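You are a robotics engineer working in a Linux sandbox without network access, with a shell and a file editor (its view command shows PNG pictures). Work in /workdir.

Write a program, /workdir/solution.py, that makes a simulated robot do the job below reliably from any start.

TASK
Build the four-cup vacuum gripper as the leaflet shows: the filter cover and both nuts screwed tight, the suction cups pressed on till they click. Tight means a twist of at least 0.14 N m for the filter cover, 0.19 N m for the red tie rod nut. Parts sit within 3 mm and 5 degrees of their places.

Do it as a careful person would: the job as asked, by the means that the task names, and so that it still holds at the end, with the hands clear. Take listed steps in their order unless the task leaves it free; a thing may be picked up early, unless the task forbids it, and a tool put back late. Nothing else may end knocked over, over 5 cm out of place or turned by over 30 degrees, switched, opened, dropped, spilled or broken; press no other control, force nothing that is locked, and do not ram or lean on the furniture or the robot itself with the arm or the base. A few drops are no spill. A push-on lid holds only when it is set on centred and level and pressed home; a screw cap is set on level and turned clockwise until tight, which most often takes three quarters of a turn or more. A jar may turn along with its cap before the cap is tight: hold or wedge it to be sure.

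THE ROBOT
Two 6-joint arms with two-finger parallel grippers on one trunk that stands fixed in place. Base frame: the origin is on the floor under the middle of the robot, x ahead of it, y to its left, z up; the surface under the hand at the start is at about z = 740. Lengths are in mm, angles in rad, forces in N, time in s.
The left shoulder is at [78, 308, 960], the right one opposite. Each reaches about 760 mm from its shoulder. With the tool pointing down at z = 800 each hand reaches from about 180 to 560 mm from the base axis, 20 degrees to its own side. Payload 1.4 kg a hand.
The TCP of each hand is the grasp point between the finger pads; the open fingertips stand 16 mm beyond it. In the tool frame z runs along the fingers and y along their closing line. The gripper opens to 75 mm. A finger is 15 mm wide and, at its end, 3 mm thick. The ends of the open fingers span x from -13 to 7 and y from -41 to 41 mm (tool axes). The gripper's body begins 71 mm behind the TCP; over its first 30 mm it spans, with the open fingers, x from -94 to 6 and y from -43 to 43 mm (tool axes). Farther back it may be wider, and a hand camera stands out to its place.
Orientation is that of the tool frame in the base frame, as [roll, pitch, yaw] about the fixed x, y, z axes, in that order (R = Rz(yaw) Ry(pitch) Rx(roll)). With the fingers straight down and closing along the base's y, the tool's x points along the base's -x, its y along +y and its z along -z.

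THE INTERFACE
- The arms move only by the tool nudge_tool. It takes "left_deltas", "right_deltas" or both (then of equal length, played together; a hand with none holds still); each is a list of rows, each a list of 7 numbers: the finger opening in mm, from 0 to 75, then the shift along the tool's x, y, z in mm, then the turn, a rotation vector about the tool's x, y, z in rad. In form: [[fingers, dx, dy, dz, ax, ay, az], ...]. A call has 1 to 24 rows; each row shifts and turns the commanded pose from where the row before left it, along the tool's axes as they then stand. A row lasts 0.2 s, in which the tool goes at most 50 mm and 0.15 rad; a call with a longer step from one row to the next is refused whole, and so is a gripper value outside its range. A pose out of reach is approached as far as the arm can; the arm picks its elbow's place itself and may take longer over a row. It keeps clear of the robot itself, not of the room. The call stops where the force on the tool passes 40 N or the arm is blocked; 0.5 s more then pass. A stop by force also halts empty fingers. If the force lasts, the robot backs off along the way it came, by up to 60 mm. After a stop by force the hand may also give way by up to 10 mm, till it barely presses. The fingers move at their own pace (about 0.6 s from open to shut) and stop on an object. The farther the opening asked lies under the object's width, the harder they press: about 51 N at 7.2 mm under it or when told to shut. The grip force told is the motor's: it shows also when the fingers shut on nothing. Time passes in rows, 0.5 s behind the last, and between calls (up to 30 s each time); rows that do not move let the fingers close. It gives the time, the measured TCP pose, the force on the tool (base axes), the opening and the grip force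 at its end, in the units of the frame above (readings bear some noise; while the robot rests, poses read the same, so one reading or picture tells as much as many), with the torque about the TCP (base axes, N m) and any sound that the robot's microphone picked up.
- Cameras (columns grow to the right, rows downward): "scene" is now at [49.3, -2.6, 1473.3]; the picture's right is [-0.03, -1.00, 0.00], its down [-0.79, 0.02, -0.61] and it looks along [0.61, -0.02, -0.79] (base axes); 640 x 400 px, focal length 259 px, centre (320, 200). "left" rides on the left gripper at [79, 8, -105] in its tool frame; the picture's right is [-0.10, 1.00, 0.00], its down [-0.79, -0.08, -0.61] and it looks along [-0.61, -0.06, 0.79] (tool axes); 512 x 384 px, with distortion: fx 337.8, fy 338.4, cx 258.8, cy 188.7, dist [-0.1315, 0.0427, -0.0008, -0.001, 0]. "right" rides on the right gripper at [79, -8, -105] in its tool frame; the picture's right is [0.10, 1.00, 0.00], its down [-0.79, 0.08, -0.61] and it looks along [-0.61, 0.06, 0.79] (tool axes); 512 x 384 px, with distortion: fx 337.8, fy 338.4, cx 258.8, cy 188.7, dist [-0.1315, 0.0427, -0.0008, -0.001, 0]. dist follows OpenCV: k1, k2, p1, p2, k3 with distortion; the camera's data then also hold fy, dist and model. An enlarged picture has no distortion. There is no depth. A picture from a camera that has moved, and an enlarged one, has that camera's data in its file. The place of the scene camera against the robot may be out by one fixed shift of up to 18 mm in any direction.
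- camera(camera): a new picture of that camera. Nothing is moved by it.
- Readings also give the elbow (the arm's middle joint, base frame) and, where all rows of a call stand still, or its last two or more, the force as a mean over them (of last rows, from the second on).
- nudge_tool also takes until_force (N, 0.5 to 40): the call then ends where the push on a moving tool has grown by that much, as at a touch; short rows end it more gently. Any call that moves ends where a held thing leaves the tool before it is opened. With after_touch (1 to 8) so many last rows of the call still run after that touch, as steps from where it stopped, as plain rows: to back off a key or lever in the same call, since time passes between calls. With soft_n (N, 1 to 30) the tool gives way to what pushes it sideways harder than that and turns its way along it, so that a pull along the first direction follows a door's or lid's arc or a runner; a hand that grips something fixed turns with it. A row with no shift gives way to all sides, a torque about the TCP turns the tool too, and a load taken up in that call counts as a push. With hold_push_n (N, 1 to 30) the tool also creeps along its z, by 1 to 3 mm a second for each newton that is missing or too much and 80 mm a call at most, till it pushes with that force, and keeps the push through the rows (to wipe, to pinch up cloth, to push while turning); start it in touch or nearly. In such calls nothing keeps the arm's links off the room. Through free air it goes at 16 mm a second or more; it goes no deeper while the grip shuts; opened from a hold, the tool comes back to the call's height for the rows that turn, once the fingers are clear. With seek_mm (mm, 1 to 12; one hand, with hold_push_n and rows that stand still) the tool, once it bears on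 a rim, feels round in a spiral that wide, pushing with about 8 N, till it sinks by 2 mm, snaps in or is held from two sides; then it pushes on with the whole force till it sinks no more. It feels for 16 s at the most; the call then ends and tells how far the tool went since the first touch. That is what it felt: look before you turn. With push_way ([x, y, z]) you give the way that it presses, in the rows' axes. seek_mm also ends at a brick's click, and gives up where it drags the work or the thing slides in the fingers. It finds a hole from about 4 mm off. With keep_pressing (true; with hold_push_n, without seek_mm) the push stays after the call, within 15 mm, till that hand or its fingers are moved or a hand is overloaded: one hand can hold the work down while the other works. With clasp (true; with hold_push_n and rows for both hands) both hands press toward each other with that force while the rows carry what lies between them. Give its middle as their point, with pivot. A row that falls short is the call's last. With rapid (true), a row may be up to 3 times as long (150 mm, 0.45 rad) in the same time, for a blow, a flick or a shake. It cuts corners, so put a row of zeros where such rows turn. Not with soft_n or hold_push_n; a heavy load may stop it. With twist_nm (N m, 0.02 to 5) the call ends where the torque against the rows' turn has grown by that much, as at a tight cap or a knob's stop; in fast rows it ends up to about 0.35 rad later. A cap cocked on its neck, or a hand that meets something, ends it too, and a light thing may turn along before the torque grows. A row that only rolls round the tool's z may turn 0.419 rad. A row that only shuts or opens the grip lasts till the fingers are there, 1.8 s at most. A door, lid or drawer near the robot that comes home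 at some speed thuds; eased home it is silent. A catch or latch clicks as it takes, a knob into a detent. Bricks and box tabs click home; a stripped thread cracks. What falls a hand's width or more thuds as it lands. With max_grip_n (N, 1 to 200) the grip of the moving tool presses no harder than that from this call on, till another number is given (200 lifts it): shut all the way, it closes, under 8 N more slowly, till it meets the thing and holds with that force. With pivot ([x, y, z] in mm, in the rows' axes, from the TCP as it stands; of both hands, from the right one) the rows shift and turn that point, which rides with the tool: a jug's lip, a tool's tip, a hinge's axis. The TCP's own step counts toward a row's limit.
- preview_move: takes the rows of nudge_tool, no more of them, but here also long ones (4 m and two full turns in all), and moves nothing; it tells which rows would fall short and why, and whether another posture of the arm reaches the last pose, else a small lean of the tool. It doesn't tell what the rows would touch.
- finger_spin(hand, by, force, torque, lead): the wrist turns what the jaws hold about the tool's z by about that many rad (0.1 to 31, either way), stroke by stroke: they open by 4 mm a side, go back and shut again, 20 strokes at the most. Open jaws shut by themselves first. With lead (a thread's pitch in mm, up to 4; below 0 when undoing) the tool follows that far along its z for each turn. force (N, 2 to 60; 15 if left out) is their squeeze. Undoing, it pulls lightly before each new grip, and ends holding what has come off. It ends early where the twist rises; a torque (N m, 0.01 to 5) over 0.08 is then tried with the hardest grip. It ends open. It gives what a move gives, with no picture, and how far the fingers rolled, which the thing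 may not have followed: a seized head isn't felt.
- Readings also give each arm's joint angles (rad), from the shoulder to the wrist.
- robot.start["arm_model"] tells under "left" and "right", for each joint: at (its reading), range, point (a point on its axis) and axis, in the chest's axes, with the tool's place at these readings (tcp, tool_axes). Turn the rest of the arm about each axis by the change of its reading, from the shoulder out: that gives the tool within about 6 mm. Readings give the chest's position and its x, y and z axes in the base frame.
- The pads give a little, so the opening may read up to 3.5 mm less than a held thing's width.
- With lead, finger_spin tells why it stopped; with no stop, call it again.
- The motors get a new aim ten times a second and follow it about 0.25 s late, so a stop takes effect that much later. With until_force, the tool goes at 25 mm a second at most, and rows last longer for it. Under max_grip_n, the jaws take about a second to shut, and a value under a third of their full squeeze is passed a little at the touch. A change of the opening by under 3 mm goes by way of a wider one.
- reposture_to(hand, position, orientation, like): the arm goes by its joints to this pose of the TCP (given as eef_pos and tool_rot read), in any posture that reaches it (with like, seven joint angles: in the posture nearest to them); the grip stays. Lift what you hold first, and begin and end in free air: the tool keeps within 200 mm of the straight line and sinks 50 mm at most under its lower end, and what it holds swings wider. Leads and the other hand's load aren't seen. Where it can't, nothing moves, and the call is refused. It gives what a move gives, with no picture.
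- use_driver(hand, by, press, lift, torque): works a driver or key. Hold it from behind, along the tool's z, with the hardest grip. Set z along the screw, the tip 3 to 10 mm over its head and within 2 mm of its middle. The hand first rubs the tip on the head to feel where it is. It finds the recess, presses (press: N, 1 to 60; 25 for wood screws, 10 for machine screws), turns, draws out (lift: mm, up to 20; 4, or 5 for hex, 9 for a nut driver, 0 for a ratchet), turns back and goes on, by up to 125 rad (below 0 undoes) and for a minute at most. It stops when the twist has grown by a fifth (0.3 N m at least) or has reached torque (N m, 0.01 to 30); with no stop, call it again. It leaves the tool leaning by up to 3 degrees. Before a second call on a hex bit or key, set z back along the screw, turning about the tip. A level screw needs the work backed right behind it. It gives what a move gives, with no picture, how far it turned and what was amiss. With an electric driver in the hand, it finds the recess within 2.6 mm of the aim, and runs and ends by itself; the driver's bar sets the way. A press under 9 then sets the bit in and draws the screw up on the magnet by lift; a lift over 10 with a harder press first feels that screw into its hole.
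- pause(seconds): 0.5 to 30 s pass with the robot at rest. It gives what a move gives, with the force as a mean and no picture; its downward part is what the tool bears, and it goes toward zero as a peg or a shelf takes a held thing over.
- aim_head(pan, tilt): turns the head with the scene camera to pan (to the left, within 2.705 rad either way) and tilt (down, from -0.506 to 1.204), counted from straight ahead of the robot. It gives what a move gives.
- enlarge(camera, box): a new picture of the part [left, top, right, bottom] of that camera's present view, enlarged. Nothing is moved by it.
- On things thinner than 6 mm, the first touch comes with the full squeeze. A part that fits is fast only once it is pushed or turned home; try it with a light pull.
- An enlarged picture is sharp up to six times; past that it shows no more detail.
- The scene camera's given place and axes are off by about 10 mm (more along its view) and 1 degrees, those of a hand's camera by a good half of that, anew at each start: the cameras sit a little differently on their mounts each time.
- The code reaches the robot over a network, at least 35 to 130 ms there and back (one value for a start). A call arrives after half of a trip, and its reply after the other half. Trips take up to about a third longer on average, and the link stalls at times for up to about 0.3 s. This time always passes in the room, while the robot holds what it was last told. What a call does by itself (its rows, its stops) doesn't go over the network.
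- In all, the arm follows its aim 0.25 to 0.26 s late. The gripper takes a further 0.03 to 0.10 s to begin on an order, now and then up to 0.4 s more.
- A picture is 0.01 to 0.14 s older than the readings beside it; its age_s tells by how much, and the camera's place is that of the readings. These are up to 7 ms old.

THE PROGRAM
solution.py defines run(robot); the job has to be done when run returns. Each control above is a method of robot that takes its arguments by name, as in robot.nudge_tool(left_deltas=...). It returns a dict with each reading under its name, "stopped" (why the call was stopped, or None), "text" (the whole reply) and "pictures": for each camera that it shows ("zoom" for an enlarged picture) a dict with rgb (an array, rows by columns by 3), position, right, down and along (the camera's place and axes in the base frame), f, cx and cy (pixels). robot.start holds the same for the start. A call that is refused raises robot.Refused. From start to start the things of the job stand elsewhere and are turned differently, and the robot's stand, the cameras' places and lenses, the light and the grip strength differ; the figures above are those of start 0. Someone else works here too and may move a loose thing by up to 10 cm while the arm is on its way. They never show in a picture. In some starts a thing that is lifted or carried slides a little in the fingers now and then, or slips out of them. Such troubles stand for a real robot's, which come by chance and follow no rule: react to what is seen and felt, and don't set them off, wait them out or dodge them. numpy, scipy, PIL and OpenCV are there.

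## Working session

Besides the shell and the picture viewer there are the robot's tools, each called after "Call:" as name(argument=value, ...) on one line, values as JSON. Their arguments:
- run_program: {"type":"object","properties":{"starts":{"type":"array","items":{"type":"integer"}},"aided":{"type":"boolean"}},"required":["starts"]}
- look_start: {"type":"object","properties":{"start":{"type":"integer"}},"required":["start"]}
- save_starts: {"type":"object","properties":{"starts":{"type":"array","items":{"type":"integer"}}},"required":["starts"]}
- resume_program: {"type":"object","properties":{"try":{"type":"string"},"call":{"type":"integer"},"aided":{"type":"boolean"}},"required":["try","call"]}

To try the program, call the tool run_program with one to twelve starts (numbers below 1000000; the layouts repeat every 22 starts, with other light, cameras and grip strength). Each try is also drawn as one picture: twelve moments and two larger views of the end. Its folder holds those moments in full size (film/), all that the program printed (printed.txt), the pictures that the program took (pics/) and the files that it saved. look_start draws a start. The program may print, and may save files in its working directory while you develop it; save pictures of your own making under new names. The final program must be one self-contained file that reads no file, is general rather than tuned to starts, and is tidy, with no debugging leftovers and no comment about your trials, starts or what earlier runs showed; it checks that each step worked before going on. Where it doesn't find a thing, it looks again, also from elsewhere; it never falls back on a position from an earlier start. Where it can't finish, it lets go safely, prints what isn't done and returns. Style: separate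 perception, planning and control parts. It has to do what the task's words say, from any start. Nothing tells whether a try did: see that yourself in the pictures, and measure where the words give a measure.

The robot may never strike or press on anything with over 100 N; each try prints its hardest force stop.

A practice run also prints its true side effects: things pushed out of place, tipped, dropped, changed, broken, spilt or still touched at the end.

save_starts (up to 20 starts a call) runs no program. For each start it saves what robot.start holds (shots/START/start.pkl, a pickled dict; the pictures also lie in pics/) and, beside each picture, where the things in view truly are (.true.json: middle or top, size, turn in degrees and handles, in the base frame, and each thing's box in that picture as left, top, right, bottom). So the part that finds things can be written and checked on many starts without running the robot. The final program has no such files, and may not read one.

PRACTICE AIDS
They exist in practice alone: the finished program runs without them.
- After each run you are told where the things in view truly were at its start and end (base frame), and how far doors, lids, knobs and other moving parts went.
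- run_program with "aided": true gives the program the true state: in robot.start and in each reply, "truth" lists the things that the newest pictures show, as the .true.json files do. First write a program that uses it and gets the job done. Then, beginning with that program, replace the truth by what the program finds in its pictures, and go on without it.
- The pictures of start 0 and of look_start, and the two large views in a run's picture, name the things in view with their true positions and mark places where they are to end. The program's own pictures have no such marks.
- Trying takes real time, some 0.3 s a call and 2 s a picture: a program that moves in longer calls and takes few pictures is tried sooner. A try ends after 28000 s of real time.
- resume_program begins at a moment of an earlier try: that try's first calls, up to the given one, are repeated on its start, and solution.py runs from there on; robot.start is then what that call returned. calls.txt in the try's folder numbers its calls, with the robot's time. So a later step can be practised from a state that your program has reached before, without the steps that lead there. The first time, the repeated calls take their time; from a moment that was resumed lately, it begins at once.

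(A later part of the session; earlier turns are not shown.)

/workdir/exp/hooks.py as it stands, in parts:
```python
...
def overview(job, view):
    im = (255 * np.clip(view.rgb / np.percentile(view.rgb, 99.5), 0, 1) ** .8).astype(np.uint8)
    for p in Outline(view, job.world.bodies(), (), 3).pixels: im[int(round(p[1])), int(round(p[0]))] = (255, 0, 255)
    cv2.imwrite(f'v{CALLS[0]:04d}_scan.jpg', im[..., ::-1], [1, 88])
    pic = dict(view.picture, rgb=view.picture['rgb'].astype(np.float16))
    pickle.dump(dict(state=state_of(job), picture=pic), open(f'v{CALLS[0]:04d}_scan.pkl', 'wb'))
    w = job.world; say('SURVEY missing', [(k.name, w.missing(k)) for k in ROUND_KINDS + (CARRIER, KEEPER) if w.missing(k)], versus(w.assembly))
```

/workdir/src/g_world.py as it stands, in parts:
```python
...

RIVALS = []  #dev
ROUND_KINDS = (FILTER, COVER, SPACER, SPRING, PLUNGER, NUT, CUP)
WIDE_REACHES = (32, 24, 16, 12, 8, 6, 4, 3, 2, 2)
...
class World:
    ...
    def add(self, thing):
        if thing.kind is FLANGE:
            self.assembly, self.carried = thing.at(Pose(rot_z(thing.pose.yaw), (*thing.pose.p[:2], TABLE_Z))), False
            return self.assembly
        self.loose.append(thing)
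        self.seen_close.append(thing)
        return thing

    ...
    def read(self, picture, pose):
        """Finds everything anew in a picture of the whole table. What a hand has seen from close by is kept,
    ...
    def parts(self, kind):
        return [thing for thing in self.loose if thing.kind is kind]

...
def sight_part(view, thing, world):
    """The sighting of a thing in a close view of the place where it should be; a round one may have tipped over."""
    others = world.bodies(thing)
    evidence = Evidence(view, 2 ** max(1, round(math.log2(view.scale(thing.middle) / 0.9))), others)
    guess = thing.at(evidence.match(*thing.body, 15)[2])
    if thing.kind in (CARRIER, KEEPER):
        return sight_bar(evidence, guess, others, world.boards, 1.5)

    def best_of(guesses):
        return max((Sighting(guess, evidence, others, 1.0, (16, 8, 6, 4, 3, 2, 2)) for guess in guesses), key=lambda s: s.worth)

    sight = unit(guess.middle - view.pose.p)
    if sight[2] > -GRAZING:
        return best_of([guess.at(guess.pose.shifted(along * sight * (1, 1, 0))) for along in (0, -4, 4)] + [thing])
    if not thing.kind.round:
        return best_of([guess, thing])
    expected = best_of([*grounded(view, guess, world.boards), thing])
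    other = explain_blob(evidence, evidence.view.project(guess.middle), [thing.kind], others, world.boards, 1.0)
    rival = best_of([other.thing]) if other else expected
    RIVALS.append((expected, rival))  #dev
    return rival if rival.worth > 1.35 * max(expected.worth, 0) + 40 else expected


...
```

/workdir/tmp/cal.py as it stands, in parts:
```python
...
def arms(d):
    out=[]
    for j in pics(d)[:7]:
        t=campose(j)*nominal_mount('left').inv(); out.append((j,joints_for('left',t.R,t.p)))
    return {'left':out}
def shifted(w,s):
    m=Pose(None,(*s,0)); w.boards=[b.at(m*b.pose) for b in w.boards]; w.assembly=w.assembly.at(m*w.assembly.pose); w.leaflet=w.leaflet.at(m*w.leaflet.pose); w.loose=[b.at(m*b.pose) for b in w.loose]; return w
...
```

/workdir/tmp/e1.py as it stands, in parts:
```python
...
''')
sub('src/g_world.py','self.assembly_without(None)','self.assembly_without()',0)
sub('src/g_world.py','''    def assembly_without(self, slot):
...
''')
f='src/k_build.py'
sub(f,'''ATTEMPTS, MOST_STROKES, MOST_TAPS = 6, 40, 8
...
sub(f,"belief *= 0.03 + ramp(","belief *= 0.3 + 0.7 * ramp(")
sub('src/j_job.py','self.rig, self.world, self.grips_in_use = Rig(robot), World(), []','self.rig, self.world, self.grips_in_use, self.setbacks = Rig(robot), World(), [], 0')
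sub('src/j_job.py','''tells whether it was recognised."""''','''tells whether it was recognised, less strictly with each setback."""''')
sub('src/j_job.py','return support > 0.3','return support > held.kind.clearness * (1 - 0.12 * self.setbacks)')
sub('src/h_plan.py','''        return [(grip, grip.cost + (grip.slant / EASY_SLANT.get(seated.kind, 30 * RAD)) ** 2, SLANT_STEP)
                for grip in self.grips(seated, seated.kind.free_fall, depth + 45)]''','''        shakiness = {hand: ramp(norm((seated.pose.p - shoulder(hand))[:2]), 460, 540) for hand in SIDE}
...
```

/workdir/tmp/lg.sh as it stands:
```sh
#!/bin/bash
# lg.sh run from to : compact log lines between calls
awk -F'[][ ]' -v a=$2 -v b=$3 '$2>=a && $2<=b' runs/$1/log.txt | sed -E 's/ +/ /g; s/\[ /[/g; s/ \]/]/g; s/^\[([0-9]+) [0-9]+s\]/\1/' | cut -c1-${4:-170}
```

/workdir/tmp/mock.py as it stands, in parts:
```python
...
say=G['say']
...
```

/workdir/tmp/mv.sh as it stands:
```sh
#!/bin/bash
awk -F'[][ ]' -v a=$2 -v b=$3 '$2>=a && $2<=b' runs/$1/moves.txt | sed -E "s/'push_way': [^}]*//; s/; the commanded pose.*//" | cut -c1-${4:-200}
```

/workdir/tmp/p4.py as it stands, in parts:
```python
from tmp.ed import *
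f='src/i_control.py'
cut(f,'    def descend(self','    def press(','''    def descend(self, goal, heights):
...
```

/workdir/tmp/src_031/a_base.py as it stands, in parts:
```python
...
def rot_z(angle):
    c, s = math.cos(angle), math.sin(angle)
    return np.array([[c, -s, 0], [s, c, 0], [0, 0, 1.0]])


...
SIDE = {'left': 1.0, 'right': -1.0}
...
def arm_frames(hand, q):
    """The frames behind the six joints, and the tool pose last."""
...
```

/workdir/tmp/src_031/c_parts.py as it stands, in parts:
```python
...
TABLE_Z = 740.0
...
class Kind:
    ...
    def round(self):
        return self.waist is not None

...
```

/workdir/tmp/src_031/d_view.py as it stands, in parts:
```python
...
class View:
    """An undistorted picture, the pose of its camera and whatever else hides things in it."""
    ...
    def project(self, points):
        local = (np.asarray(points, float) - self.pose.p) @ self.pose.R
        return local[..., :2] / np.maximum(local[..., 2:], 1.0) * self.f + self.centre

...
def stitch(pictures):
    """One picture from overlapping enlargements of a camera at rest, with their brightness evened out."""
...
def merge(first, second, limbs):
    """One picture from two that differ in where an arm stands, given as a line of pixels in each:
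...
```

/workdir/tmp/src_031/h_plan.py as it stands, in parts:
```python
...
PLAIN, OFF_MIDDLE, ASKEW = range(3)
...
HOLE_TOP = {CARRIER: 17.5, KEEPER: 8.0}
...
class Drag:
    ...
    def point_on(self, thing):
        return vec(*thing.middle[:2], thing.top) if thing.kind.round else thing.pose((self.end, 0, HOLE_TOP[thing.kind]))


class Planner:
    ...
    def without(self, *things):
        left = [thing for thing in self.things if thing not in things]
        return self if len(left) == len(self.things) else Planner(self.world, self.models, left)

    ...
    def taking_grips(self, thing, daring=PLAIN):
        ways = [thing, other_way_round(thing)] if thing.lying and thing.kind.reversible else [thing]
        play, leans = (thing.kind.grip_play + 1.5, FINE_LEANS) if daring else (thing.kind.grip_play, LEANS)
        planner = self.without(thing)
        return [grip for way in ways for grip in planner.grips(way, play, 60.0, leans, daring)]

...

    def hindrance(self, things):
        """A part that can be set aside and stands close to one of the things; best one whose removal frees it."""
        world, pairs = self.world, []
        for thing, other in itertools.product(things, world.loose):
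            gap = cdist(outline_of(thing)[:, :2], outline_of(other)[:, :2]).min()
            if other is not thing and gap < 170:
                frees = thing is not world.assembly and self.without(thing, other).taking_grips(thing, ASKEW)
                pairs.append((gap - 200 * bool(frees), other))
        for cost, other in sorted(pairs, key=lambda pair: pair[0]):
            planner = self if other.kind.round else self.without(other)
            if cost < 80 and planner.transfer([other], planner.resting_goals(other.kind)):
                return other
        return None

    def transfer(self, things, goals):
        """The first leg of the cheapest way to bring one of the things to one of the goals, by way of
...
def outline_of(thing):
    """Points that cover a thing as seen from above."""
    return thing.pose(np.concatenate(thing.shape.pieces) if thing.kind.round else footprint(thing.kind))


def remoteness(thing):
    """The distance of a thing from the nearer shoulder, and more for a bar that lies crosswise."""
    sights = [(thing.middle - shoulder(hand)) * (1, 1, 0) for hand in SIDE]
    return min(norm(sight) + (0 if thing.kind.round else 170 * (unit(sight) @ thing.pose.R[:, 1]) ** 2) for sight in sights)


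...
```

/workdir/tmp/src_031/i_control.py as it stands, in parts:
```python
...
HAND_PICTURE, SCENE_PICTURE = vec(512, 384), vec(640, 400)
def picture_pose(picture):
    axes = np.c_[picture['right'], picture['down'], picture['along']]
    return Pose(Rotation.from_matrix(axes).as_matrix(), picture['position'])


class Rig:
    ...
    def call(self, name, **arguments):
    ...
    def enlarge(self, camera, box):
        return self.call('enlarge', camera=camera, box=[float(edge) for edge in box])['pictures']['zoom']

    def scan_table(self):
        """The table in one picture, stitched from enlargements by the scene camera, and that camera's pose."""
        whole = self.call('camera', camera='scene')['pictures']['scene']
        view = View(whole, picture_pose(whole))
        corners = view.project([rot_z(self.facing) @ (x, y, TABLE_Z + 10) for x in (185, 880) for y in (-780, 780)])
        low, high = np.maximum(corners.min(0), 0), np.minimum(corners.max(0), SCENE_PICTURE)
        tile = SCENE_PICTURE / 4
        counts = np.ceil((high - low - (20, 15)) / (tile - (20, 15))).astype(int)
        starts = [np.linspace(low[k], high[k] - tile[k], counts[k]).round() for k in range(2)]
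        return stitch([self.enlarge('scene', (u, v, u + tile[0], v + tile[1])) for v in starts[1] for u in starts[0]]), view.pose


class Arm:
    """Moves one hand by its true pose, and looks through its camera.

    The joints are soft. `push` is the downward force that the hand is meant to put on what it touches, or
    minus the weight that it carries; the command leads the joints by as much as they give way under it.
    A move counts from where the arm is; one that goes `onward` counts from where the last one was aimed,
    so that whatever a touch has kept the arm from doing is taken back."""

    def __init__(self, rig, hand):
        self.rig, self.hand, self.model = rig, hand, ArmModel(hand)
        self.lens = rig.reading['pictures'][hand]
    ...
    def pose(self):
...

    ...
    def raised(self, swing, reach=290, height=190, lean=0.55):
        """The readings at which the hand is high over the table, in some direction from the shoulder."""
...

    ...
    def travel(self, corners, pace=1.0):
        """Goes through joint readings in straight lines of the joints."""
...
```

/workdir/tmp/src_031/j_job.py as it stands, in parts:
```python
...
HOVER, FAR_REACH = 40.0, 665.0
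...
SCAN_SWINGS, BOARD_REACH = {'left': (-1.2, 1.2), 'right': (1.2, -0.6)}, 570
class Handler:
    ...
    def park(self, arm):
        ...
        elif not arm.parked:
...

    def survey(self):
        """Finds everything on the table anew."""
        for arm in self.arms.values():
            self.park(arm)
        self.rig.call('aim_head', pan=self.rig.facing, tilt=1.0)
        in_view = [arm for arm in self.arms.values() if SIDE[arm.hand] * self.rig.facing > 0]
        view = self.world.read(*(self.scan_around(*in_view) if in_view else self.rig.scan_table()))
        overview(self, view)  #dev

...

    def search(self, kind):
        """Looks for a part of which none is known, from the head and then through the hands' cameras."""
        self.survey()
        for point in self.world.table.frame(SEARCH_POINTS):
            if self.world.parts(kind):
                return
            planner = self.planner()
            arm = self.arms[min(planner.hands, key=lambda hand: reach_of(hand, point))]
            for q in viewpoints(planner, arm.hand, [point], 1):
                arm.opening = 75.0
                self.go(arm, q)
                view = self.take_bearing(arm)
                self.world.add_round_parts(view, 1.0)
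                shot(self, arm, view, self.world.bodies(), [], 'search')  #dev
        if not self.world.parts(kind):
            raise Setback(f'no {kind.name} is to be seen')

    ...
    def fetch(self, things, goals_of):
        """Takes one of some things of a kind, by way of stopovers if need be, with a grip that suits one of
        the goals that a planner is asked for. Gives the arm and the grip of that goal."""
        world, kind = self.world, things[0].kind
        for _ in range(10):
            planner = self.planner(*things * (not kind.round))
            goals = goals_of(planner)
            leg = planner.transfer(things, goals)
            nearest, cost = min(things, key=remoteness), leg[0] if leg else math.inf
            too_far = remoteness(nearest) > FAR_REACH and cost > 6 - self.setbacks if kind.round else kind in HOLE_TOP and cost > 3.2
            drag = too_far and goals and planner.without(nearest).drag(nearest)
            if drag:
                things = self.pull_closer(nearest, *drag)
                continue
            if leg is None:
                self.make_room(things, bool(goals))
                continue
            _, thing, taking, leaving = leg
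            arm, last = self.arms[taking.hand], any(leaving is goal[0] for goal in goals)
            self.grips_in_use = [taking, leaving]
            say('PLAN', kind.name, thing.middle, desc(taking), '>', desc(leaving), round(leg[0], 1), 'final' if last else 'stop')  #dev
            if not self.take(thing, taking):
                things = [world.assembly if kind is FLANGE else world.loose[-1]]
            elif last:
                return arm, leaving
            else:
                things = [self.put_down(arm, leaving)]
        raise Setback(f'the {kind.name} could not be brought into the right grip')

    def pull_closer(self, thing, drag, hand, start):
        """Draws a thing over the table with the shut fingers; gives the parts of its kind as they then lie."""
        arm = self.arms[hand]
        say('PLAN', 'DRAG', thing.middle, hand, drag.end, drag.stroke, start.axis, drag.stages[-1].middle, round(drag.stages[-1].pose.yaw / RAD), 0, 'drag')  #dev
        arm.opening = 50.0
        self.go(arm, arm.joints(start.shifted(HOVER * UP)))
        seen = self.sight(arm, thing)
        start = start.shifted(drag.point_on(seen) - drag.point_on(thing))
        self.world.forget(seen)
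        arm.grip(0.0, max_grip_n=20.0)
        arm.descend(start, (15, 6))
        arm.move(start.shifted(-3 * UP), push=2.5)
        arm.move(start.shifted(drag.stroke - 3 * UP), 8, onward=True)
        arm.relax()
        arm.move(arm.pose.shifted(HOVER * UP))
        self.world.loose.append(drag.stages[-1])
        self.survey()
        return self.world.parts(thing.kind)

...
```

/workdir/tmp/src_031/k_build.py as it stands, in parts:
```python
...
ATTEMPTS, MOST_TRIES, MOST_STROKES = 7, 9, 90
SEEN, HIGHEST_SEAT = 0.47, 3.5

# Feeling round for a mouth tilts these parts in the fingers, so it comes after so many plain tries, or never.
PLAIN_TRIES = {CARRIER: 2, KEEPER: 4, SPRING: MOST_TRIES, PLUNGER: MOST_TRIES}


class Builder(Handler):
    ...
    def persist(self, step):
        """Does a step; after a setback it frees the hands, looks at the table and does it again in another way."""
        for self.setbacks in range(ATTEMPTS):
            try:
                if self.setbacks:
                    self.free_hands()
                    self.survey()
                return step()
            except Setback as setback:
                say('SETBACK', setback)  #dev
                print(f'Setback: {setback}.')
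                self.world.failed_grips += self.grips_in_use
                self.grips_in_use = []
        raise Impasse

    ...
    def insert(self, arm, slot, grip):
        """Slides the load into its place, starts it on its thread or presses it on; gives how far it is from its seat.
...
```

View /workdir/tmp/a.png

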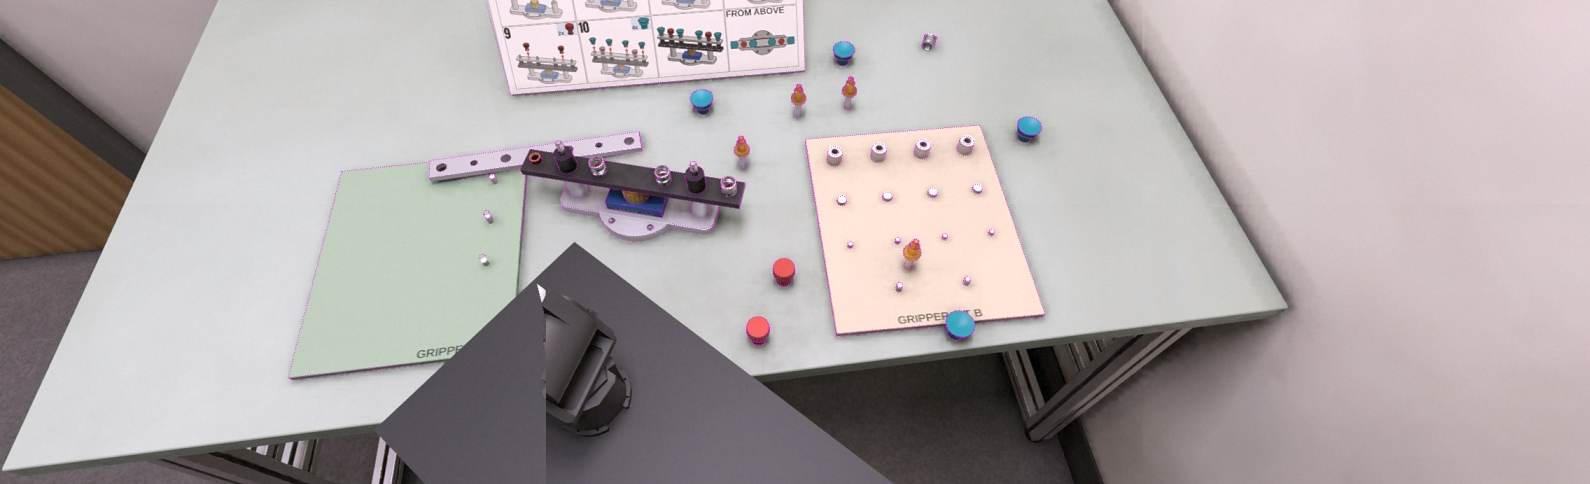

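```bash
cd /workdir && cat > tmp/x.py <<'E'
import sys; sys.path.insert(0,'/workdir')
from tmp.ed import *
sub('src/g_world.py','RIVALS = []  #dev\n','')
sub('src/g_world.py','    RIVALS.append((expected, rival))  #dev\n','')
sub('src/g_world.py','a round one may have tipped over.','a round one may lie otherwise than was thought.')
cut('src/i_control.py','    def scan_table(self):','\n\nclass Arm','''    def face_table(self):
        """Turns the head to the table; gives the pose of its camera, and overlapping boxes that cover the table in its picture."""
        self.call('aim_head', pan=self.facing, tilt=1.0)
        whole = self.call('camera', camera='scene')['pictures']['scene']
        view = View(whole, picture_pose(whole))
        corners = view.project([rot_z(self.facing) @ (x, y, TABLE_Z + 10) for x in (185, 880) for y in (-780, 780)])
        low, high = np.maximum(corners.min(0), 0), np.minimum(corners.max(0), SCENE_PICTURE)
        tile = SCENE_PICTURE / 4
        counts = np.ceil((high - low - (20, 15)) / (tile - (20, 15))).astype(int)
        starts = [np.linspace(low[k], high[k] - tile[k], counts[k]).round() for k in range(2)]
        return view.pose, [(u, v, u + tile[0], v + tile[1]) for v in starts[1] for u in starts[0]]

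    def scan(self, boxes):
        return stitch([self.enlarge('scene', box) for box in boxes])
''')
cut('src/j_job.py',"        self.rig.call('aim_head'",'    def search(','''        pose, boxes = self.rig.face_table()
        in_view = [arm for arm in self.arms.values() if SIDE[arm.hand] * self.rig.facing > 0]
        self.world.read(self.scan_around(*in_view, pose, boxes) if in_view else self.rig.scan(boxes), pose)
        overview(self, self.world.view)  #dev

    def scan_around(self, arm, pose, boxes):
        """Scans the table past an arm that cannot leave the picture, by swinging it to one side and then to the other."""
        pictures, limbs = [], []
        for swing in np.add(SCAN_SWINGS[arm.hand], self.rig.facing):
            arm.travel([arm.raised(swing), arm.raised(swing, 520, 90, 0.7)])
            pictures.append(self.rig.scan(boxes))
            limbs.append(View(pictures[-1], pose).project([frame.p for frame in arm_frames(arm.hand, arm.q)]))
            arm.travel([arm.raised(swing)])
        self.park(arm)
        return merge(*pictures, limbs)

''')
sub('src/g_world.py','''                self.loose.append(thing)
        return view
''','''                self.loose.append(thing)
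        self.view = view  #dev
''')
cut('src/j_job.py','        for _ in range(10):\n','            if drag:','''        for _ in range(12):
            planner = self.planner(*things * (not kind.round))
            goals = goals_of(planner)
            leg, nearest = planner.transfer(things, goals), min(things, key=remoteness)
            drag = goals and self.is_too_far(nearest, leg, goals) and planner.without(nearest).drag(nearest)
''')
sub('src/j_job.py','''    def pull_closer(self''','''    def is_too_far(self, thing, leg, goals):
        """Whether a thing is better drawn closer than taken with the best leg that was found, or after making room for it."""
        if not thing.kind.round:
            return thing.kind in HOLE_TOP and (leg is None or leg[0] > 3.2)
        if remoteness(thing) < FAR_REACH:
            return False
        leg = leg or self.planner(*self.world.loose).transfer([thing], goals)
        return leg is None or leg[0] > 8 - self.setbacks

    def pull_closer(self''')
sub('src/j_job.py','''        start = start.shifted(drag.point_on(seen)''','''        if abs(seen.pose.axis @ thing.pose.axis) < 0.9:
            return self.world.parts(thing.kind)
        start = start.shifted(drag.point_on(seen)''')
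sub('src/j_job.py','''"""Draws a thing over the table with the shut fingers; gives the parts of its kind as they then lie."""''',
'''"""Draws a thing over the table with the shut fingers, unless a close look calls for a new plan; gives the parts of its kind as they then lie."""''')
cut('src/h_plan.py','    def hindrance(self','        for cost, other in sorted(pairs','''    def hindrance(self, things):
        """A part that can be set aside and stands close to one of the things; best one whose removal frees it,
        if need be along with that of the closer ones."""
        world, pairs = self.world, []
        for thing in things:
            gaps = {other: cdist(outline_of(thing)[:, :2], outline_of(other)[:, :2]).min() for other in world.loose if other is not thing}
            for other in (other for other in gaps if gaps[other] < 180):
                removals = [[other], [part for part in gaps if gaps[part] <= gaps[other]]] * (thing is not world.assembly)
                frees = sum(bool(self.without(thing, *removal).taking_grips(thing, ASKEW)) for removal in removals)
                pairs.append((gaps[other] - 100 * frees, other))
''')
sub('src/k_build.py','''            except Setback as setback:
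''','''            except MISHAPS as setback:
                if not isinstance(setback, Setback): say('TRACEBACK', __import__('traceback').format_exc())  #dev
''')
sub('src/k_build.py','''SEEN, HIGHEST_SEAT = 0.47, 3.5
''','''SEEN, HIGHEST_SEAT = 0.47, 3.5

# A picture that makes no sense can also end in an error of the numerical libraries.
MISHAPS = (Setback, ValueError, IndexError, cv2.error)
''')
E
./py tmp/x.py; grep -n "scan_table\|\.read(" tmp/*.py exp/*.py | cut -c1-140; cat tmp/mock.py
```

```text
tmp/e1.py:168:        say('  tap', tw(seated.shifted(slot.depth * UP), arm.pose), arm.read('wrist_force'))  #dev
tmp/e1.py:171:            say('  seek', tw(seated.shifted(slot.depth * UP), arm.pose), arm.read('wrist_force'), first_line(self))  #dev
tmp/e1.py:179:        say('  SHORT', slot.kind.name, round(rise, 1), tw(seated, arm.pose), arm.read('wrist_force'))  #dev
tmp/e1.py:191:        say('  tap', tw(seated, arm.pose), arm.read('wrist_force'), first_line(self))  #dev
tmp/e1.py:194:            say('  seek', tw(seated, arm.pose), arm.read('wrist_force'), first_line(self))  #dev
tmp/e1.py:198:                    say('  press', push, tw(seated, arm.pose), arm.read('wrist_force'), arm.width, first_line(self))  #dev
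tmp/e2.py:180:        view = self.world.read(*self.rig.scan_table())
tmp/e2.py:184:        view = self.world.read(*(self.scan_around(*in_view) if in_view else self.rig.scan_table()))
tmp/e2.py:192:            picture, pose = self.rig.scan_table()
tmp/ed.py:2:    s=open(f).read(); assert a in s,(f,a); open(f,'w').write(s.replace(a,b) if n==0 else s.replace(a,b,n))
tmp/ed.py:4:    s=open(f).read(); i=s.index(a); j=s.index(b,i) if b else len(s); open(f,'w').write(s[:i]+new+s[j:])
tmp/greys.py:1:exec(open('tmp/scan.py').read().split("if __name__")[0])
tmp/greys.py:8:    w=World(); v=w.read(*scan(k)); pickle.dump(dump_world(w),open(f'tmp/world{k}.pkl','wb')); crops=[]
tmp/hx.py:16:        n=int(f[-13:-9]); L=open(os.path.dirname(f)+'/log.txt').read()
tmp/hx3.py:21:    L=open(d+'/log.txt').read().split('\n'); kind=None
tmp/lev.py:38:        pic,pose=f(); t0=time.time(); w=World(0); v=w.read(pic,pose); t=pose.twist_to(w.scene_pose)
tmp/p4.py:116:        say('  SHORT', slot.kind.name, round(rise, 1), tw(seated, arm.pose), arm.read('wrist_force'))  #dev
tmp/p4.py:122:        say('  tap', tw(mouth, arm.pose), arm.read('wrist_force'))  #dev
tmp/p4.py:125:            say('  seek', tw(mouth, arm.pose), arm.read('wrist_force'), first_line(self))  #dev
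tmp/p4.py:133:            say('  TAP', len(misses), aim.p - mouth.p, tw(mouth, arm.pose), arm.read('wrist_force'), spring_truth(self, arm)) 
tmp/p4.py:148:        say('  tap', tw(seated, arm.pose), arm.read('wrist_force'), first_line(self))  #dev
tmp/p4.py:151:            say('  seek', tw(seated, arm.pose), arm.read('wrist_force'), first_line(self))  #dev
tmp/p4.py:155:                say('  press', push, tw(seated, arm.pose), arm.read('wrist_force'), arm.width, first_line(self))  #dev
tmp/scan.py:11:        t0=time.time(); w=World(0); v=w.read(*scan(k)); pickle.dump(dump_world(w),open(f'tmp/world{k}.pkl','wb'))
tmp/stat1.py:5:    lines=open(f).read().splitlines(); run=f.split('/')[-2]
tmp/stat2.py:5:    lines=open(f).read().splitlines(); run=f.split('/')[-2]; kind=None
tmp/stat3.py:8:    lines=open(f).read().splitlines(); run=f.split('/')[-2]; kind=None
tmp/stat4.py:10:    lines=open(f).read().splitlines()
tmp/stat5.py:5:    lines=open(f).read().splitlines(); run=f.split('/')[-2][-2:]; kind=None; out=[]
tmp/stat6.py:4:    L=open(d+'/log.txt').read().splitlines()
tmp/stat7.py:6:    lines=open(f).read().splitlines(); run=f.split('/')[-2]; kind=None; A=Ld=None
tmp/t3.py:5:    L=open(f).read().split('\n')
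tmp/x.py:6:cut('src/i_control.py','    def scan_table(self):','\n\nclass Arm','''    def face_table(self):
tmp/x.py:23:        self.world.read(self.scan_around(*in_view, pose, boxes) if in_view else self.rig.scan(boxes), pose)
exp/e11.py:16:            T=arm.read('ft_torque'); F=r.get('left_mean force'); arm.look()
exp/e12.py:9:        say('SEEK',x,y,round(NOW[0]-t0),tw(mouth,arm.pose),arm.read('wrist_force'),r['stopped'],r['text'].split('\n')[0][:200])
exp/e12.py:20:        say('TILT',x,y,round(NOW[0]-t0),d,e,tw(mouth,arm.pose),arm.read('wrist_force'))
exp/e13.py:15:            say('  aim',round(top-6*(k+1),1),'z',round(r.p[2]-740,1),'lean',round(slant_of(r.R.T@UP)/RAD,1),arm.read('wrist_fo
exp/e5.py:9:    pic,pose=rig.scan_table()
exp/e5.py:17:            print(k,j,a.read('eef_pos'),p['position'],M.p.round(2),file=open('o.txt','a'))
exp/e7.py:25:            say('turn',total,'z',round((arm.pose*arm.load.pose).p[2]-740,2),tw(arm.pose,goal),'T',arm.read('ft_torque'),'F',arm
exp/e7.py:26:            tight=arm.read('ft_torque')[2]>0.2
exp/e7.py:47:                    arm.still(5,hold_push_n=f,push_way=[float(x) for x in -arm.pose.R[2]]); say('push',f,tw(arm.pose,seated),ar
exp/e8.py:9:            a.send([[float(v) for v in (a.opening,*s.p,*rotvec(s.R))]]+[[a.opening]+[0.]*6]*extra); rec.append((cmd-q0,a.q-q0,np
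exp/e8.py:33:            say(lean,'cmd',round(last.p[2]-pose.p[2],1),'cloud low',round(a.pose(hand_cloud(30)[0])[:,2].min()-740,1),'tcp',a.p
exp/e8.py:34:            if a.read('mean force')[2]>5: break
exp/e9.py:27:        T=arm.read('ft_torque'); arm.look()
exp/e9.py:28:        say('turn',total,'z',round((arm.pose*arm.load.pose).p[2]-740,2),tw(arm.pose,arm.model.tool(arm.aim)),'T',T,'F',arm.read
exp/e9.py:37:        arm.descend(seated.shifted(slot.depth*UP),(9,5.5,2.5)); say('before',tw(arm.pose,seated)); arm.move(seated.shifted(-2*U
exp/e9.py:40:        arm.move(seated.shifted((rise if rise>3.5 else -4)*UP),5); say('SHORT',slot.kind.name,tw(arm.pose,seated),arm.read('wri
exp/e9.py:45:            arm.press(f); say('push',f,tw(arm.pose,seated),arm.read('wrist_force'),[l for l in job.rig.reading['text'].split('\
import dev, sys, time, traceback
from dev import *
from tmp.scan import load_world
G=dev.__dict__; LOG=[]
def desc(g): return f"{g.hand[0]}{g.channel[1] or ''} d{round(azimuth(-g.pose.R[:,0])/RAD)} l{round(slant_of(g.pose.R.T@UP)/RAD)} s{round(g.slant/RAD)} o{g.opening:.0f}"
G.update(say=lambda *a: LOG.append(' '.join(map(str,a))) if a[0] in ('PLAN','SETBACK','HINDRANCE','SITE','BAD') else None, shot=lambda *a:None, checkpoint=lambda *a:None, tw=lambda *a:'', versus=lambda *a:'', first_line=lambda *a:'', desc=desc, overview=lambda *a:None)
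say=G['say']
class Fake:
    class Refused(Exception): pass
    def __init__(s,pan):
        s.t=0; s.n=0; s.pose={h:tool_pose(h,vec(0.1,0.3,1.5,1.3,1.57,0.1)) for h in SIDE}; s.start=s.reply(); s.start['head pan, tilt']=[pan,1]; s.start['pictures']={h:None for h in SIDE}
    def reply(s):
        r=dict(stopped=None,text='')
        for h,p in s.pose.items():
            r.update({h+'_eef_pos':p.p,h+'_tool_rot':Rotation.from_matrix(p.R).as_euler('xyz'),h+'_wrist_force':[0,0,0],h+'_ft_torque':[0,0,0],h+'_joint angles':[0]*7})
        return r
    def nudge_tool(s,**k):
        h='left' if 'left_deltas' in k else 'right'; rows=k[h+'_deltas']; s.t+=.6+.2*len(rows); s.n+=1; worst=9
        for r in rows:
            if norm(r[1:4])>50 or norm(r[4:])>.15 or not 0<=r[0]<=75: raise s.Refused(str(np.round(r,2)))
            s.pose[h]=s.pose[h]*Pose(rot(r[4:]),r[1:4]); worst=min(worst,joint_slack(joints_for(h,s.pose[h].R,s.pose[h].p)))
        if worst<-0.05: say('BAD','slack',round(worst,2),traceback.extract_stack()[-5].name,traceback.extract_stack()[-6].name)
        return s.reply()
G['giving']=lambda *a: np.zeros(6)
Arm.width=property(lambda a: a.opening if a.opening>0 else a.fake)
Arm.twist=property(lambda a: 0.4)
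class Mock(Builder):
    def survey(s):
        for arm in s.arms.values(): s.park(arm)
        s.world.carried=False
    def get_ready(s): s.survey()
    def search(s,kind):
        say('BAD','search',kind.name); s.world.loose.append(Thing(kind,Pose(None,(685,-268,740))))
    def sight(s,arm,thing): s.rig.robot.n+=7; return s.world.replace(thing,thing.at(thing.pose))
    def take(s,thing,grip): s.arms[grip.hand].fake=grip.place[1]; return super().take(thing,grip)
    def inspect(s,arm): s.rig.robot.n+=7; return True
    def press_on(s,*a): super().press_on(*a); return True
    def find_assembly(s,arm,view=None): s.rig.robot.n+=7; return s.world.assembly.pose
    def height_over_seat(s,arm,slot):
        s.rig.robot.n+=7
        if slot.kind.torque: s.world.fill(slot,slot.depth-1)
        return 0.0
    def start_thread(s,*a): super().start_thread(*a); return True
    def regrip(s,arm,slot,squeeze): arm.fake=slot.kind.grip[1]; return super().regrip(arm,slot,squeeze)
import json
def setup(k):
    r=Fake(0.82*(k==21)); b=Mock(r); b.world=w=load_world(k)
    T=json.load(open(glob.glob(f'/workdir/shots/{k}/pics/*scene*true.json')[0]))['things']
    A=[];B=[]
    for t in w.loose:
        if t.kind.round:
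            c=min((vec(*x['centre']) for x in T),key=lambda c:norm(c-t.middle))
            if norm(c-t.middle)<32: A.append(c[:2]);B.append(t.middle[:2])
    M=cv2.estimateAffinePartial2D(np.array(A),np.array(B),ransacReprojThreshold=4)[0]; ang=math.atan2(M[1,0],M[0,0])
    for h,a in b.arms.items():
        v=ArmModel.USUAL.copy(); s=shoulder(h); c=vec(500,s[1]); v[6:8]=M[:,:2]@c+M[:,2]-(rot_z(ang)[:2,:2]@(c-s[:2])+s[:2]); v[11]=ang; a.model.adopt(v); a.model.sightings=[0]*any(reach_of(h,t.pose.p)<BOARD_REACH for t in w.boards)
    return r,b
def mock(k,verbose=False):
    LOG.clear(); t0=time.time(); r,b=setup(k); G['print']=lambda *a:None
    try: b.build()
    except Impasse: pass
    except Exception: LOG.append('BAD '+traceback.format_exc()[-700:])
    b.finish()
    short=[l for l in LOG if not l.startswith('PLAN')]; plans=[l for l in LOG if l.startswith('PLAN')]
    print(k,'left',len(b.to_do),'sim',round(r.t),'cpu',round(time.time()-t0),'legs',len(plans),'maxcost',max(float(l.split()[-2]) for l in plans) if plans else None,'|',' | '.join(LOG if verbose else dict.fromkeys(short)).replace('| PLAN','\n   PLAN'),flush=True)
    return b
if __name__=='__main__':
    for k in sys.argv[1:]:
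        if k!='-v': mock(int(k),'-v' in sys.argv)
```

```bash
cd /workdir && sed -i 's/leg\[0\] > 8 - self.setbacks/leg[0] > 6 - self.setbacks/' src/j_job.py && sed -i 's/v=w.read(pic,pose);/w.read(pic,pose); v=w.view;/' tmp/lev.py && sed -i 's/v=w.read(\*scan(k));/w.read(*scan(k)); v=w.view;/' tmp/scan.py; grep -h -E "SETBACK|TAKE BACK|REFUSED" runs/031_start{62,48,75,58,59,45,46,42,57}/log.txt /dev/null | sed 's/^\[[0-9]* [0-9]*s\] //' | cut -c1-110 | sort | uniq -c | sort -rn; grep -n "stopped" runs/031_start59/moves.txt | grep -v "twist\|torque" | cut -c1-330 | head
```

```text
      2 SETBACK the spacer has slipped out of the fingers
      1 SETBACK the suction cup is not where it was
      1 SETBACK the spring is not where it was
      1 SETBACK the spacer is not where it was
      1 SETBACK the arm was stopped on its way: stopped in row 7 (left hand): the held thing left the tool; the comman
      1 SETBACK the arm was stopped on its way: stopped in row 18 (left hand): the held thing left the tool; the comma
      1 SETBACK the arm was stopped on its way: stopped in row 1 (left hand): the held thing left the tool; the comman
591:[748 1143.5] nudge l 4  p [397.7, 112.6, 835.6] F [0.6, 0.5, -0.1] T [0.02, 0.0, 0.01] w 18.5 49.9 ['stops so far: 1, the hardest at 40 N', 'stopped in row 4 (left hand): the force on the tool passed its limit at 40 N (the readings are from after the stop); the commanded pose is now the measured one']
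1116:[1368 2301.5] nudge l 2 {'hold_push_n': 5.0, 'seek_mm': 2.5, 'push_way': [0.0037142727691575144, 0.005435893416580164, 0.9999783273854289]} p [395.3, 114.9, 873.5] F [0.05, -0.4, 4.31] T [0.04, 0.01, 0.0] w 30.4 17.9 ['the left tool went since the first touch: [-0.5, 0.5, -0.6]', 'heard: snap', 'stops so far: 1, the hardest
1139:[1397 2346.9] nudge r 2 {'hold_push_n': 5.0, 'seek_mm': 2.5, 'push_way': [0.2041989904064717, -0.01256070163746353, 0.9788488142156336]} p [347.7, 46.9, 873.5] F [0.84, 0.38, 3.59] T [-0.02, -0.03, 0.01] w 30.6 18.8 ['the right tool went since the first touch: [-0.5, -0.9, -0.3]', 'heard: snap', 'stops so far: 1, the hardes
1182:[1450 2428.7] nudge l 2 {'hold_push_n': 5.0, 'seek_mm': 2.5, 'push_way': [-0.11221849634914043, 0.012324029328259442, 0.9936071292911773]} p [441.5, 178.9, 871.7] F [-0.13, -0.17, 3.35] T [-0.01, -0.04, 0.01] w 30.4 17.9 ['the left tool went since the first touch: [0.3, -0.5, -0.4]', 'heard: snap', 'stops so far: 1, the har
1223:[1501 2508.8] nudge r 2 {'hold_push_n': 5.0, 'seek_mm': 2.5, 'push_way': [0.10312181775610081, -0.019737606716683852, 0.9944728842878396]} p [300.5, -17.4, 870.8] F [0.43, 0.15, 3.93] T [-0.02, 0.0, 0.03] w 30.2 18.5 ['the right tool went since the first touch: [-0.7, -0.8, -0.6]', 'heard: snap', 'stops so far: 1, the harde
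```

```bash
cd /workdir && grep -E "spacer|SETBACK|load|width" runs/031_start42/log.txt | awk '{c=substr($1,2)+0; if(c>430 && c<760) print}' | cut -c1-190 | head -60
```

```text
[431 628s] CHECKPOINT before spacer -80.0
[431 628s] PLAN spacer [339.11 210.55 750.99] l dir50 lean48 sl-42 op39 > l dir165 lean-42 sl-42 op39 1.9 stop
[434 634s] sight spacer 0.75 0.27 [ 0.51 -1.61  1.15] [ 0.2 -0.2 -0.1] TRUE[-3.6 10.1 -2.3] tilt90 yaw-39.0
[441 644s] load 0.82 [-0.82  0.    2.19] [-0.3 -0.1 -0. ] at [-2.46 -0.   11.8 ] 21.0 TRUE[-3.7  8.9 -1.9] tilt90 yaw-38.0
[445 654s] load 0.94 [-1.48  0.03  2.22] [-0.3 -0.3 -0. ] at [-4.03 -0.07 14.07] 21.0 TRUE[-7.6  6.1  0.5] tilt1 yaw148.0
[453 663s] sight spacer 0.94 0.86 [ 0.09  0.3  -1.49] [ 0.3  0.6 -0. ] TRUE[-8.   6.3  1.5] tilt0 yaw148.0
[453 663s] PLAN spacer [311.99 648.72 760.51] l dir135 lean-6 sl-7 op39 > l dir-120 lean-6 sl-6 op39 0.3 final
[457 669s] sight spacer 0.54 0.55 [-0.21  0.55  0.15] [ 0.5 -0.7 -0.7] TRUE[-7.5  5.9  1.3] tilt0 yaw148.0
[467 681s] load 0.75 [ 1.57 -0.44 -3.07] [0.  0.9 0. ] at [-0.68 -0.04  5.81] 21.2 TRUE[-7.5  6.8  0.5] tilt1 yaw147.0
[476 698s] load 0.74 [ 1.25  0.04 -1.43] [ 0.1 -0.8  0. ] at [ 0.56 -0.    4.38] 21.2 TRUE[-4.  10.6 -1.3] tilt0 yaw-108.0
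[481 708s]   SHORT spacer 9.2 [0.36 0.04 9.88] [-0.1 -0.3  0. ] [1.4, 0.1, -0.8]
[486 714s] VERIFY spacer 0.4 0.62 TRUE[-3.8 10.5 -0. ] tilt0 yaw-108.0
[486 714s] CHECKPOINT before spacer 80.0
[486 714s] PLAN spacer [542.76 240.36 750.91] l dir-94 lean48 sl-42 op33 > l dir60 lean-42 sl-42 op39 2.9 stop
[490 722s] sight spacer 0.72 0.33 [-1.06 -2.59  0.71] [-0.5  0.   0.1] TRUE[-2.6 13.2 -1.4] tilt90 yaw177.0
[499 734s] load 0.82 [-0.28  0.25 -1.43] [-0.5  0.7 -0. ] at [ 0.62 -0.02  8.67] 21.2 TRUE[-3.  11.1 -1.8] tilt90 yaw177.0
[501 745s] SETBACK the arm was stopped on its way: stopped in row 18 (left hand): the held thing left the tool; the commanded pose is now the measured one
[520 751s] PLAN spacer [338.74 262.83 750.89] l dir-135 lean-30 sl61 op33 > l dir0 lean60 sl60 op39 2.3 stop
[524 772s] sight spacer 0.0 0.0 [  40.79 -304.28  -10.51] [ 34.9 -84.  -35.5] TRUE[-62. 230. -12.] tilt90 yaw-36.0
[524 772s] SETBACK the spacer is not where it was
[543 779s] PLAN spacer [302.24 166.04 750.86] l dir46 lean0 sl-89 op39 > l dir0 lean0 sl-90 op39 3.4 stop
[546 798s] sight spacer 0.62 0.64 [ 4.82 -4.24  1.27] [-0.3  0.2  7.6] TRUE[-2.8  9.3 -2. ] tilt90 yaw-36.0
[556 810s] load 0.64 [-0.07 -0.77  0.48] [-0.  -1.6  0.2] at [-2.67 -0.03  9.61] 21.5 TRUE[-3.6  8.8  0. ] tilt90 yaw-36.0
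[563 822s] load 0.69 [ 0.94 -0.62  0.81] [-0.   0.3 -0. ] at [-2.65 -0.06  9.6 ] 21.5 TRUE[-6.9  6.1 -1.6] tilt90 yaw-89.0
[571 833s] sight spacer 0.63 0.62 [-1.27  0.4   1.15] [ 0.  -0.9  0. ] TRUE[-6.7  5.6 -1.7] tilt90 yaw-90.0
[571 833s] PLAN spacer [309.66 650.36 751.71] l dir0 lean48 sl-43 op39 > l dir90 lean-42 sl-42 op39 1.9 stop
[574 838s] sight spacer 0.72 0.43 [-0.04 -0.15 -0.19] [-0.   0.8 -0.1] TRUE[-6.6  5.7 -1.8] tilt90 yaw-90.0
[582 850s] SETBACK the spacer has slipped out of the fingers
[583 851s] SETBACK the arm was stopped on its way: stopped in row 1 (left hand): the held thing left the tool; the commanded pose is now the measured one
[601 855s] PLAN spacer [319.83 634.89 750.79] l dir-25 lean48 sl-41 op39 > l dir150 lean-42 sl-42 op39 1.9 stop
[605 874s] sight spacer 0.73 0.37 [-0.43 -4.11  1.53] [ -0.5  -1.  -10.2] TRUE[-7.4  6.8 -1.9] tilt90 yaw-124.0
[615 888s] load 0.77 [-0.23  0.27 -1.06] [-1.   0.3 -0.1] at [-0.75 -0.03  9.71] 21.2 TRUE[-6.   5.9 -2.6] tilt90 yaw-124.0
[622 902s] load 0.91 [-3.98  0.89  3.98] [-0.1 -0.1 -0. ] at [-2.52 -0.07 12.29] 21.0 TRUE[-5.6  6.1  0.4] tilt0 yaw29.0
[630 912s] sight spacer 0.95 0.83 [ 0.6   0.21 -1.24] [0.3 0.6 0. ] TRUE[-5.8  6.7  1.2] tilt0 yaw30.0
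[630 912s] PLAN spacer [310.84 569.33 760.76] l dir0 lean12 sl13 op39 > l dir-30 lean12 sl12 op39 0.3 final
[634 920s] sight spacer 0.6 0.54 [ 2.07 -0.31  0.89] [ 0.3 -0.1 -0.3] TRUE[-7.9  7.1  0.4] tilt0 yaw30.0
[642 931s] load 0.81 [ 0.64  0.45 -0.39] [-0.   0.1  0. ] at [-1.53 -0.06  8.27] 21.0 TRUE[-7.8  6.9 -0.9] tilt1 yaw30.0
[649 941s] load 0.83 [ 0.73 -0.01 -0.01] [-0.  -0.3 -0. ] at [-0.8  -0.07  8.27] 20.5 TRUE[-2.3 11.1 -0.5] tilt1 yaw5.0
[654 952s]   SHORT spacer 6.1 [0.43 0.07 6.7 ] [ 0.1  0.1 -0.1] [0.0, -0.3, 0.6]
[659 958s] VERIFY spacer 0.5 0.67 TRUE[-2.4 10.1 -0.5] tilt0 yaw5.0
[671 976s] load 0.82 [ 0.08  0.2  -1.48] [-0.4 -0.2  0.3] at [ 0.6  -0.01 10.93] 31.5 TRUE[-6.7  9.8 -1.7] tilt7 yaw-21.0
[675 982s] load 0.84 [0.84 0.01 2.12] [ 0.1 -0.2 -0. ] at [ 1.44  0.01 13.05] 31.5 TRUE[-3.9 11.  -1. ] tilt1 yaw-98.0
[686 998s] load 0.85 [-0.12 -0.02  0.18] [-0.1  0.   0. ] at [ 1.32 -0.02 13.23] 31.5 TRUE[-4.2  9.6 -1.3] tilt0 yaw-99.0
[697 1013s] load 0.84 [0.01 0.   0.06] [-0.  -0.3 -0. ] at [ 1.33 -0.02 13.29] 31.5 TRUE[-3.5  9.6 -0.6] tilt0 yaw-99.0
[720 1058s] load 0.49 [1.53 0.07 0.02] [0. 0. 0.] at [-0.47  0.07  7.58] 16.8 TRUE[ 0.7 10.1 -0.2] tilt0 yaw1.0
[723 1063s] load 0.51 [0.04 0.04 0.03] [0.  0.1 0. ] at [-0.43  0.11  7.61] 16.8 TRUE[-0.5  8.  -1.1] tilt0 yaw16.0
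[744 1096s] load 0.42 [ 0.1  -0.07 -0.03] [ 0. -0. -0.] at [-0.32 -0.12 10.29] 17.0 TRUE[-0.8 10.1 -0.3] tilt0 yaw16.0
[751 1104s] load 0.51 [ 0.07 -0.04 -0.04] [0. 0. 0.] at [-0.25 -0.16 10.26] 17.0 TRUE[-3.9 10.8 -0.2] tilt0 yaw61.0
```

```bash
cd /workdir && tmp/lg.sh 031_start59 735 770 190; tmp/mv.sh 031_start59 740 752 150
```

```text
735 before [0. 0. 0.] [0.51 -0.1 1.59] [0.3 -0. 0.]
736 tap [-0.19 0.13 -3.93] [0. -0.1 -0.] [0.5, -0.1, 0.9]
741 assembly 0.78 337 [-0.9 -0.96 -0.34] [0.1 -0. -0.1] TRUE[-6.7 -8.5 0.3] tilt0 yaw59.0
742 load 0.84 [0.01 -0.01 0.02] [0.1 0.1 -0.] at [-1.86 -0.07 7.19] 18.5 TRUE[-6.8 -8.9 -0.7] tilt1 yaw-99.0
746 before [-0.75 0.25 0.] [-0.38 -0.11 3.] [0. 0.1 0.5]
747 tap [0.67 -0.68 -8.53] [-0.1 -0.1 0.1] [0.0, -0.2, 0.0]
748 SHORT plunger 0.0 [1.08 0.08 0.69] [-0. 0.2 -0.] [0.6, 0.5, -0.1]
753 assembly 0.78 765 [-0.09 0.08 0.05] [0. 0.1 -0.3] TRUE[-6.7 -8.7 -0.1] tilt0 yaw59.0
753 VERIFY plunger 0.3 0.79 TRUE[-7.4 -8.9 -0.6] tilt0 yaw-99.0
753 CHECKPOINT before plunger 40.0
753 PLAN plunger [441.98 -37.24 770.24] l dir-150 lean0 sl0 op37 > l dir30 lean0 sl0 op37 0.1 final
757 sight plunger 0.8 0.66 [-3.19 -0.86 -0.03] [-0.1 0. -0.] TRUE[-4.8 -6.9 -0.2] tilt0 yaw-110.0
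760 at grip [1.99 -0.51 0.36] [-0. -0.3 0.2]
764 load 0.76 [0.58 -0.1 -1.21] [-2.5 -0.4 -0.] at [1.31 -0.1 7.44] 18.5 TRUE[-6.7 -8.2 -1.8] tilt1 yaw-110.0
768 assembly 0.73 726 [0.83 0.78 0.24] [0. -0.1 0.2] TRUE[-7.4 -9.4 -0.2] tilt0 yaw59.0
[740 1133.3] pause r 0 {'seconds': 0.5} p [309.5, -452.7, 1149.7] F [0.17, -0.21, 0.21] T [-0.01, -0.03, -0.01] w 34.4 0.1 
[743 1135.9] nudge l 4  p [397.6, 113.6, 871.4] F [0.0, -0.1, 0.4] T [0.02, 0.0, 0.0] w 18.5 49.6 
[744 1137.3] nudge l 4  p [395.7, 113.0, 862.2] F [0.5, 0.2, -0.6] T [-0.01, 0.02, -0.01] w 18.5 50.6 
[745 1138.7] nudge l 4  p [395.8, 113.2, 861.7] F [-0.9, 0.2, -0.2] T [-0.04, 0.01, -0.01] w 18.5 50.1 
[746 1140.0] nudge l 4  p [397.0, 112.3, 858.1] F [-0.9, 1.2, 0.1] T [0.0, 0.0, 0.03] w 18.5 49.7 
[747 1142.0] nudge l 7  p [397.3, 111.9, 846.6] F [0.0, -0.2, 0.0] T [0.0, -0.01, -0.01] w 18.5 50.1 
[748 1143.5] nudge l 4  p [397.7, 112.6, 835.6] F [0.6, 0.5, -0.1] T [0.02, 0.0, 0.01] w 18.5 49.9 ['stops so far: 1, the hardest at 40 N', 'stopped i
[749 1144.8] nudge l 4  p [397.7, 112.5, 835.5] F [-0.01, 0.26, 0.1] T [-0.01, -0.01, 0.02] w 18.5 49.6 ['stops so far: 1, the hardest at 40 N']
[750 1145.8] nudge l 1  p [398.0, 112.5, 835.5] F [0.53, -0.48, 0.36] T [0.0, 0.06, -0.04] w 36.5 0.0 ['stops so far: 1, the hardest at 40 N']
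[751 1147.5] nudge l 6  p [396.8, 112.4, 872.3] F [0.5, 0.7, -0.7] T [0.02, -0.02, -0.02] w 36.5 0.1 ['stops so far: 1, the hardest at 40 N']
[752 1148.6] pause r 0 {'seconds': 0.5} p [309.7, -452.7, 1149.4] F [0.44, -0.61, 0.44] T [0.01, 0.02, -0.01] w 34.4 0.1 ['stops so far: 1, the hardes
```

```bash
cd /workdir && tmp/lg.sh 031_start87 478 600 170 | grep -v assembly
```

```text
478 VERIFY spring 0.2 0.67 TRUE[-10.8 1.5 -0.3] tilt0 yaw89.0
478 CHECKPOINT before spring 40.0
478 PLAN spring [419.41 484.11 750.] l dir-45 lean0 sl0 op34 > l dir-45 lean0 sl0 op34 0.0 final
481 sight spring 0.53 0.4 [2.13 -0.95 -0.02] [-0.2 -0.5 0.] TRUE[-11.5 0.8 0.] tilt0 yaw139.0
484 at grip [-1.02 -1.36 0.06] [-0.3 0.3 -0.1]
488 load 0.47 [0.83 -0. -0.02] [0. 0. 0.] at [-0.46 -0. 8.26] 16.5 TRUE[-9.9 -0.1 0.2] tilt0 yaw139.0
495 load 0.52 [2.29 0.37 -0.02] [0. -0. 0.] at [1.83 0.37 8.24] 16.5 TRUE[-9.2 0.8 0.3] tilt0 yaw138.0
498 before [0. 0. 0.] [0.01 -0.42 2.84] [0.3 0. -0.1]
499 tap [-1.58 0.25 -0.] [0.2 0.3 0.1] [0.9, -1.7, 8.3]
505 load 0.49 [0.06 0.1 -0.02] [0. -0. 0.] at [1.76 0.46 8.41] 16.5 TRUE[-8.8 0.5 -0.2] tilt1 yaw138.0
508 before [0. 0.75 0.] [-0.6 0.45 2.65] [-0.1 0.1 0.2]
509 tap [0.52 1.44 -0.09] [0.3 0.3 0.] [0.3, -2.3, 6.6]
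515 load 0.52 [-0.02 0.01 -0.02] [-0. -0.1 -0.] at [1.65 0.46 8.51] 16.5 TRUE[-8.4 1. 0.5] tilt1 yaw138.0
518 before [1. 0.75 0.] [0.55 0.88 2.43] [-0.2 0.2 0.1]
519 tap [0.59 1.16 -0.51] [0.3 0.3 0.1] [0.3, -0.4, 6.6]
525 load 0.53 [0.01 -0.04 -0.03] [0. -0. 0.] at [1.8 0.43 8.29] 16.4 TRUE[-8. -0.6 0.7] tilt1 yaw138.0
528 before [1.25 -0.75 0.] [1.56 -0.43 2.16] [0.1 0.1 -0.]
529 tap [-0.59 0.78 -0.03] [0.2 0.1 0.1] [0.1, -1.9, 5.5]
535 load 0.5 [0. -0.01 -0.02] [0. -0. 0.] at [1.68 0.41 8.43] 16.5 TRUE[-8.3 -0.3 -0.1] tilt0 yaw138.0
538 before [-1. -1. 0.] [-1.21 -0.48 1.82] [-0.2 0.1 -0.]
539 tap [1.03 1.14 -0.18] [0.6 0.2 0.1] [0.5, -1.1, 6.2]
545 load 0.51 [-0. 0.04 -0.02] [-0. -0.1 -0.] at [1.64 0.45 8.48] 16.4 TRUE[-8.6 -0.1 0.2] tilt1 yaw138.0
548 before [0. -1.75 0.] [0.51 -1.86 3.23] [-0. -0.1 0.1]
549 tap [0.01 0.73 -0.05] [0.1 -0.1 0.2] [-0.4, -2.4, 8.3]
556 load 0.5 [0.04 0.01 -0.02] [0. -0. 0.] at [1.58 0.45 8.6] 16.4 TRUE[-8.4 -0.1 0.6] tilt1 yaw138.0
559 before [-1. 1.5 0.] [-1.13 1.28 2.6] [0.1 -0.1 -0.3]
560 tap [-1.05 -0.06 -0.42] [0.2 0.4 0.3] [0.6, -1.6, 7.6]
566 load 0.55 [-0.01 -0.05 -0.03] [0. -0. 0.] at [1.66 0.41 8.45] 16.4 TRUE[-8.3 0.4 0.2] tilt1 yaw137.0
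569 before [1.25 1.5 0.] [-0.03 0.57 1.59] [-0.1 0.1 0.1]
570 tap [-0.48 -0.07 -0.28] [0. 0.1 0.2] [-0.1, -1.2, 5.5]
576 load 0.53 [0.03 0.02 -0.02] [0. -0. 0.] at [1.71 0.42 8.4] 16.4 TRUE[-8.3 -0.2 0.1] tilt0 yaw137.0
579 before [1.5 1.5 0.] [2.3 1.04 1.85] [0.1 -0. -0.2]
580 tap [0.87 1.11 0.16] [0.2 -0.1 0.1] [0.4, -1.3, 5.1]
583 SETBACK the spring does not go into its place
588 load 0.51 [0.05 0.02 -0.02] [-0. -0. -0.] at [1.52 0.53 8.7] 16.4 TRUE[-3.4 7.8 -1.2] tilt3 yaw-162.0
588 put down 0.0
596 sight spring 0.51 0.34 [3.12 0.44 0.01] [0.4 -0.2 0.] TRUE[-6.9 6.8 -0.] tilt0 yaw-163.0
```

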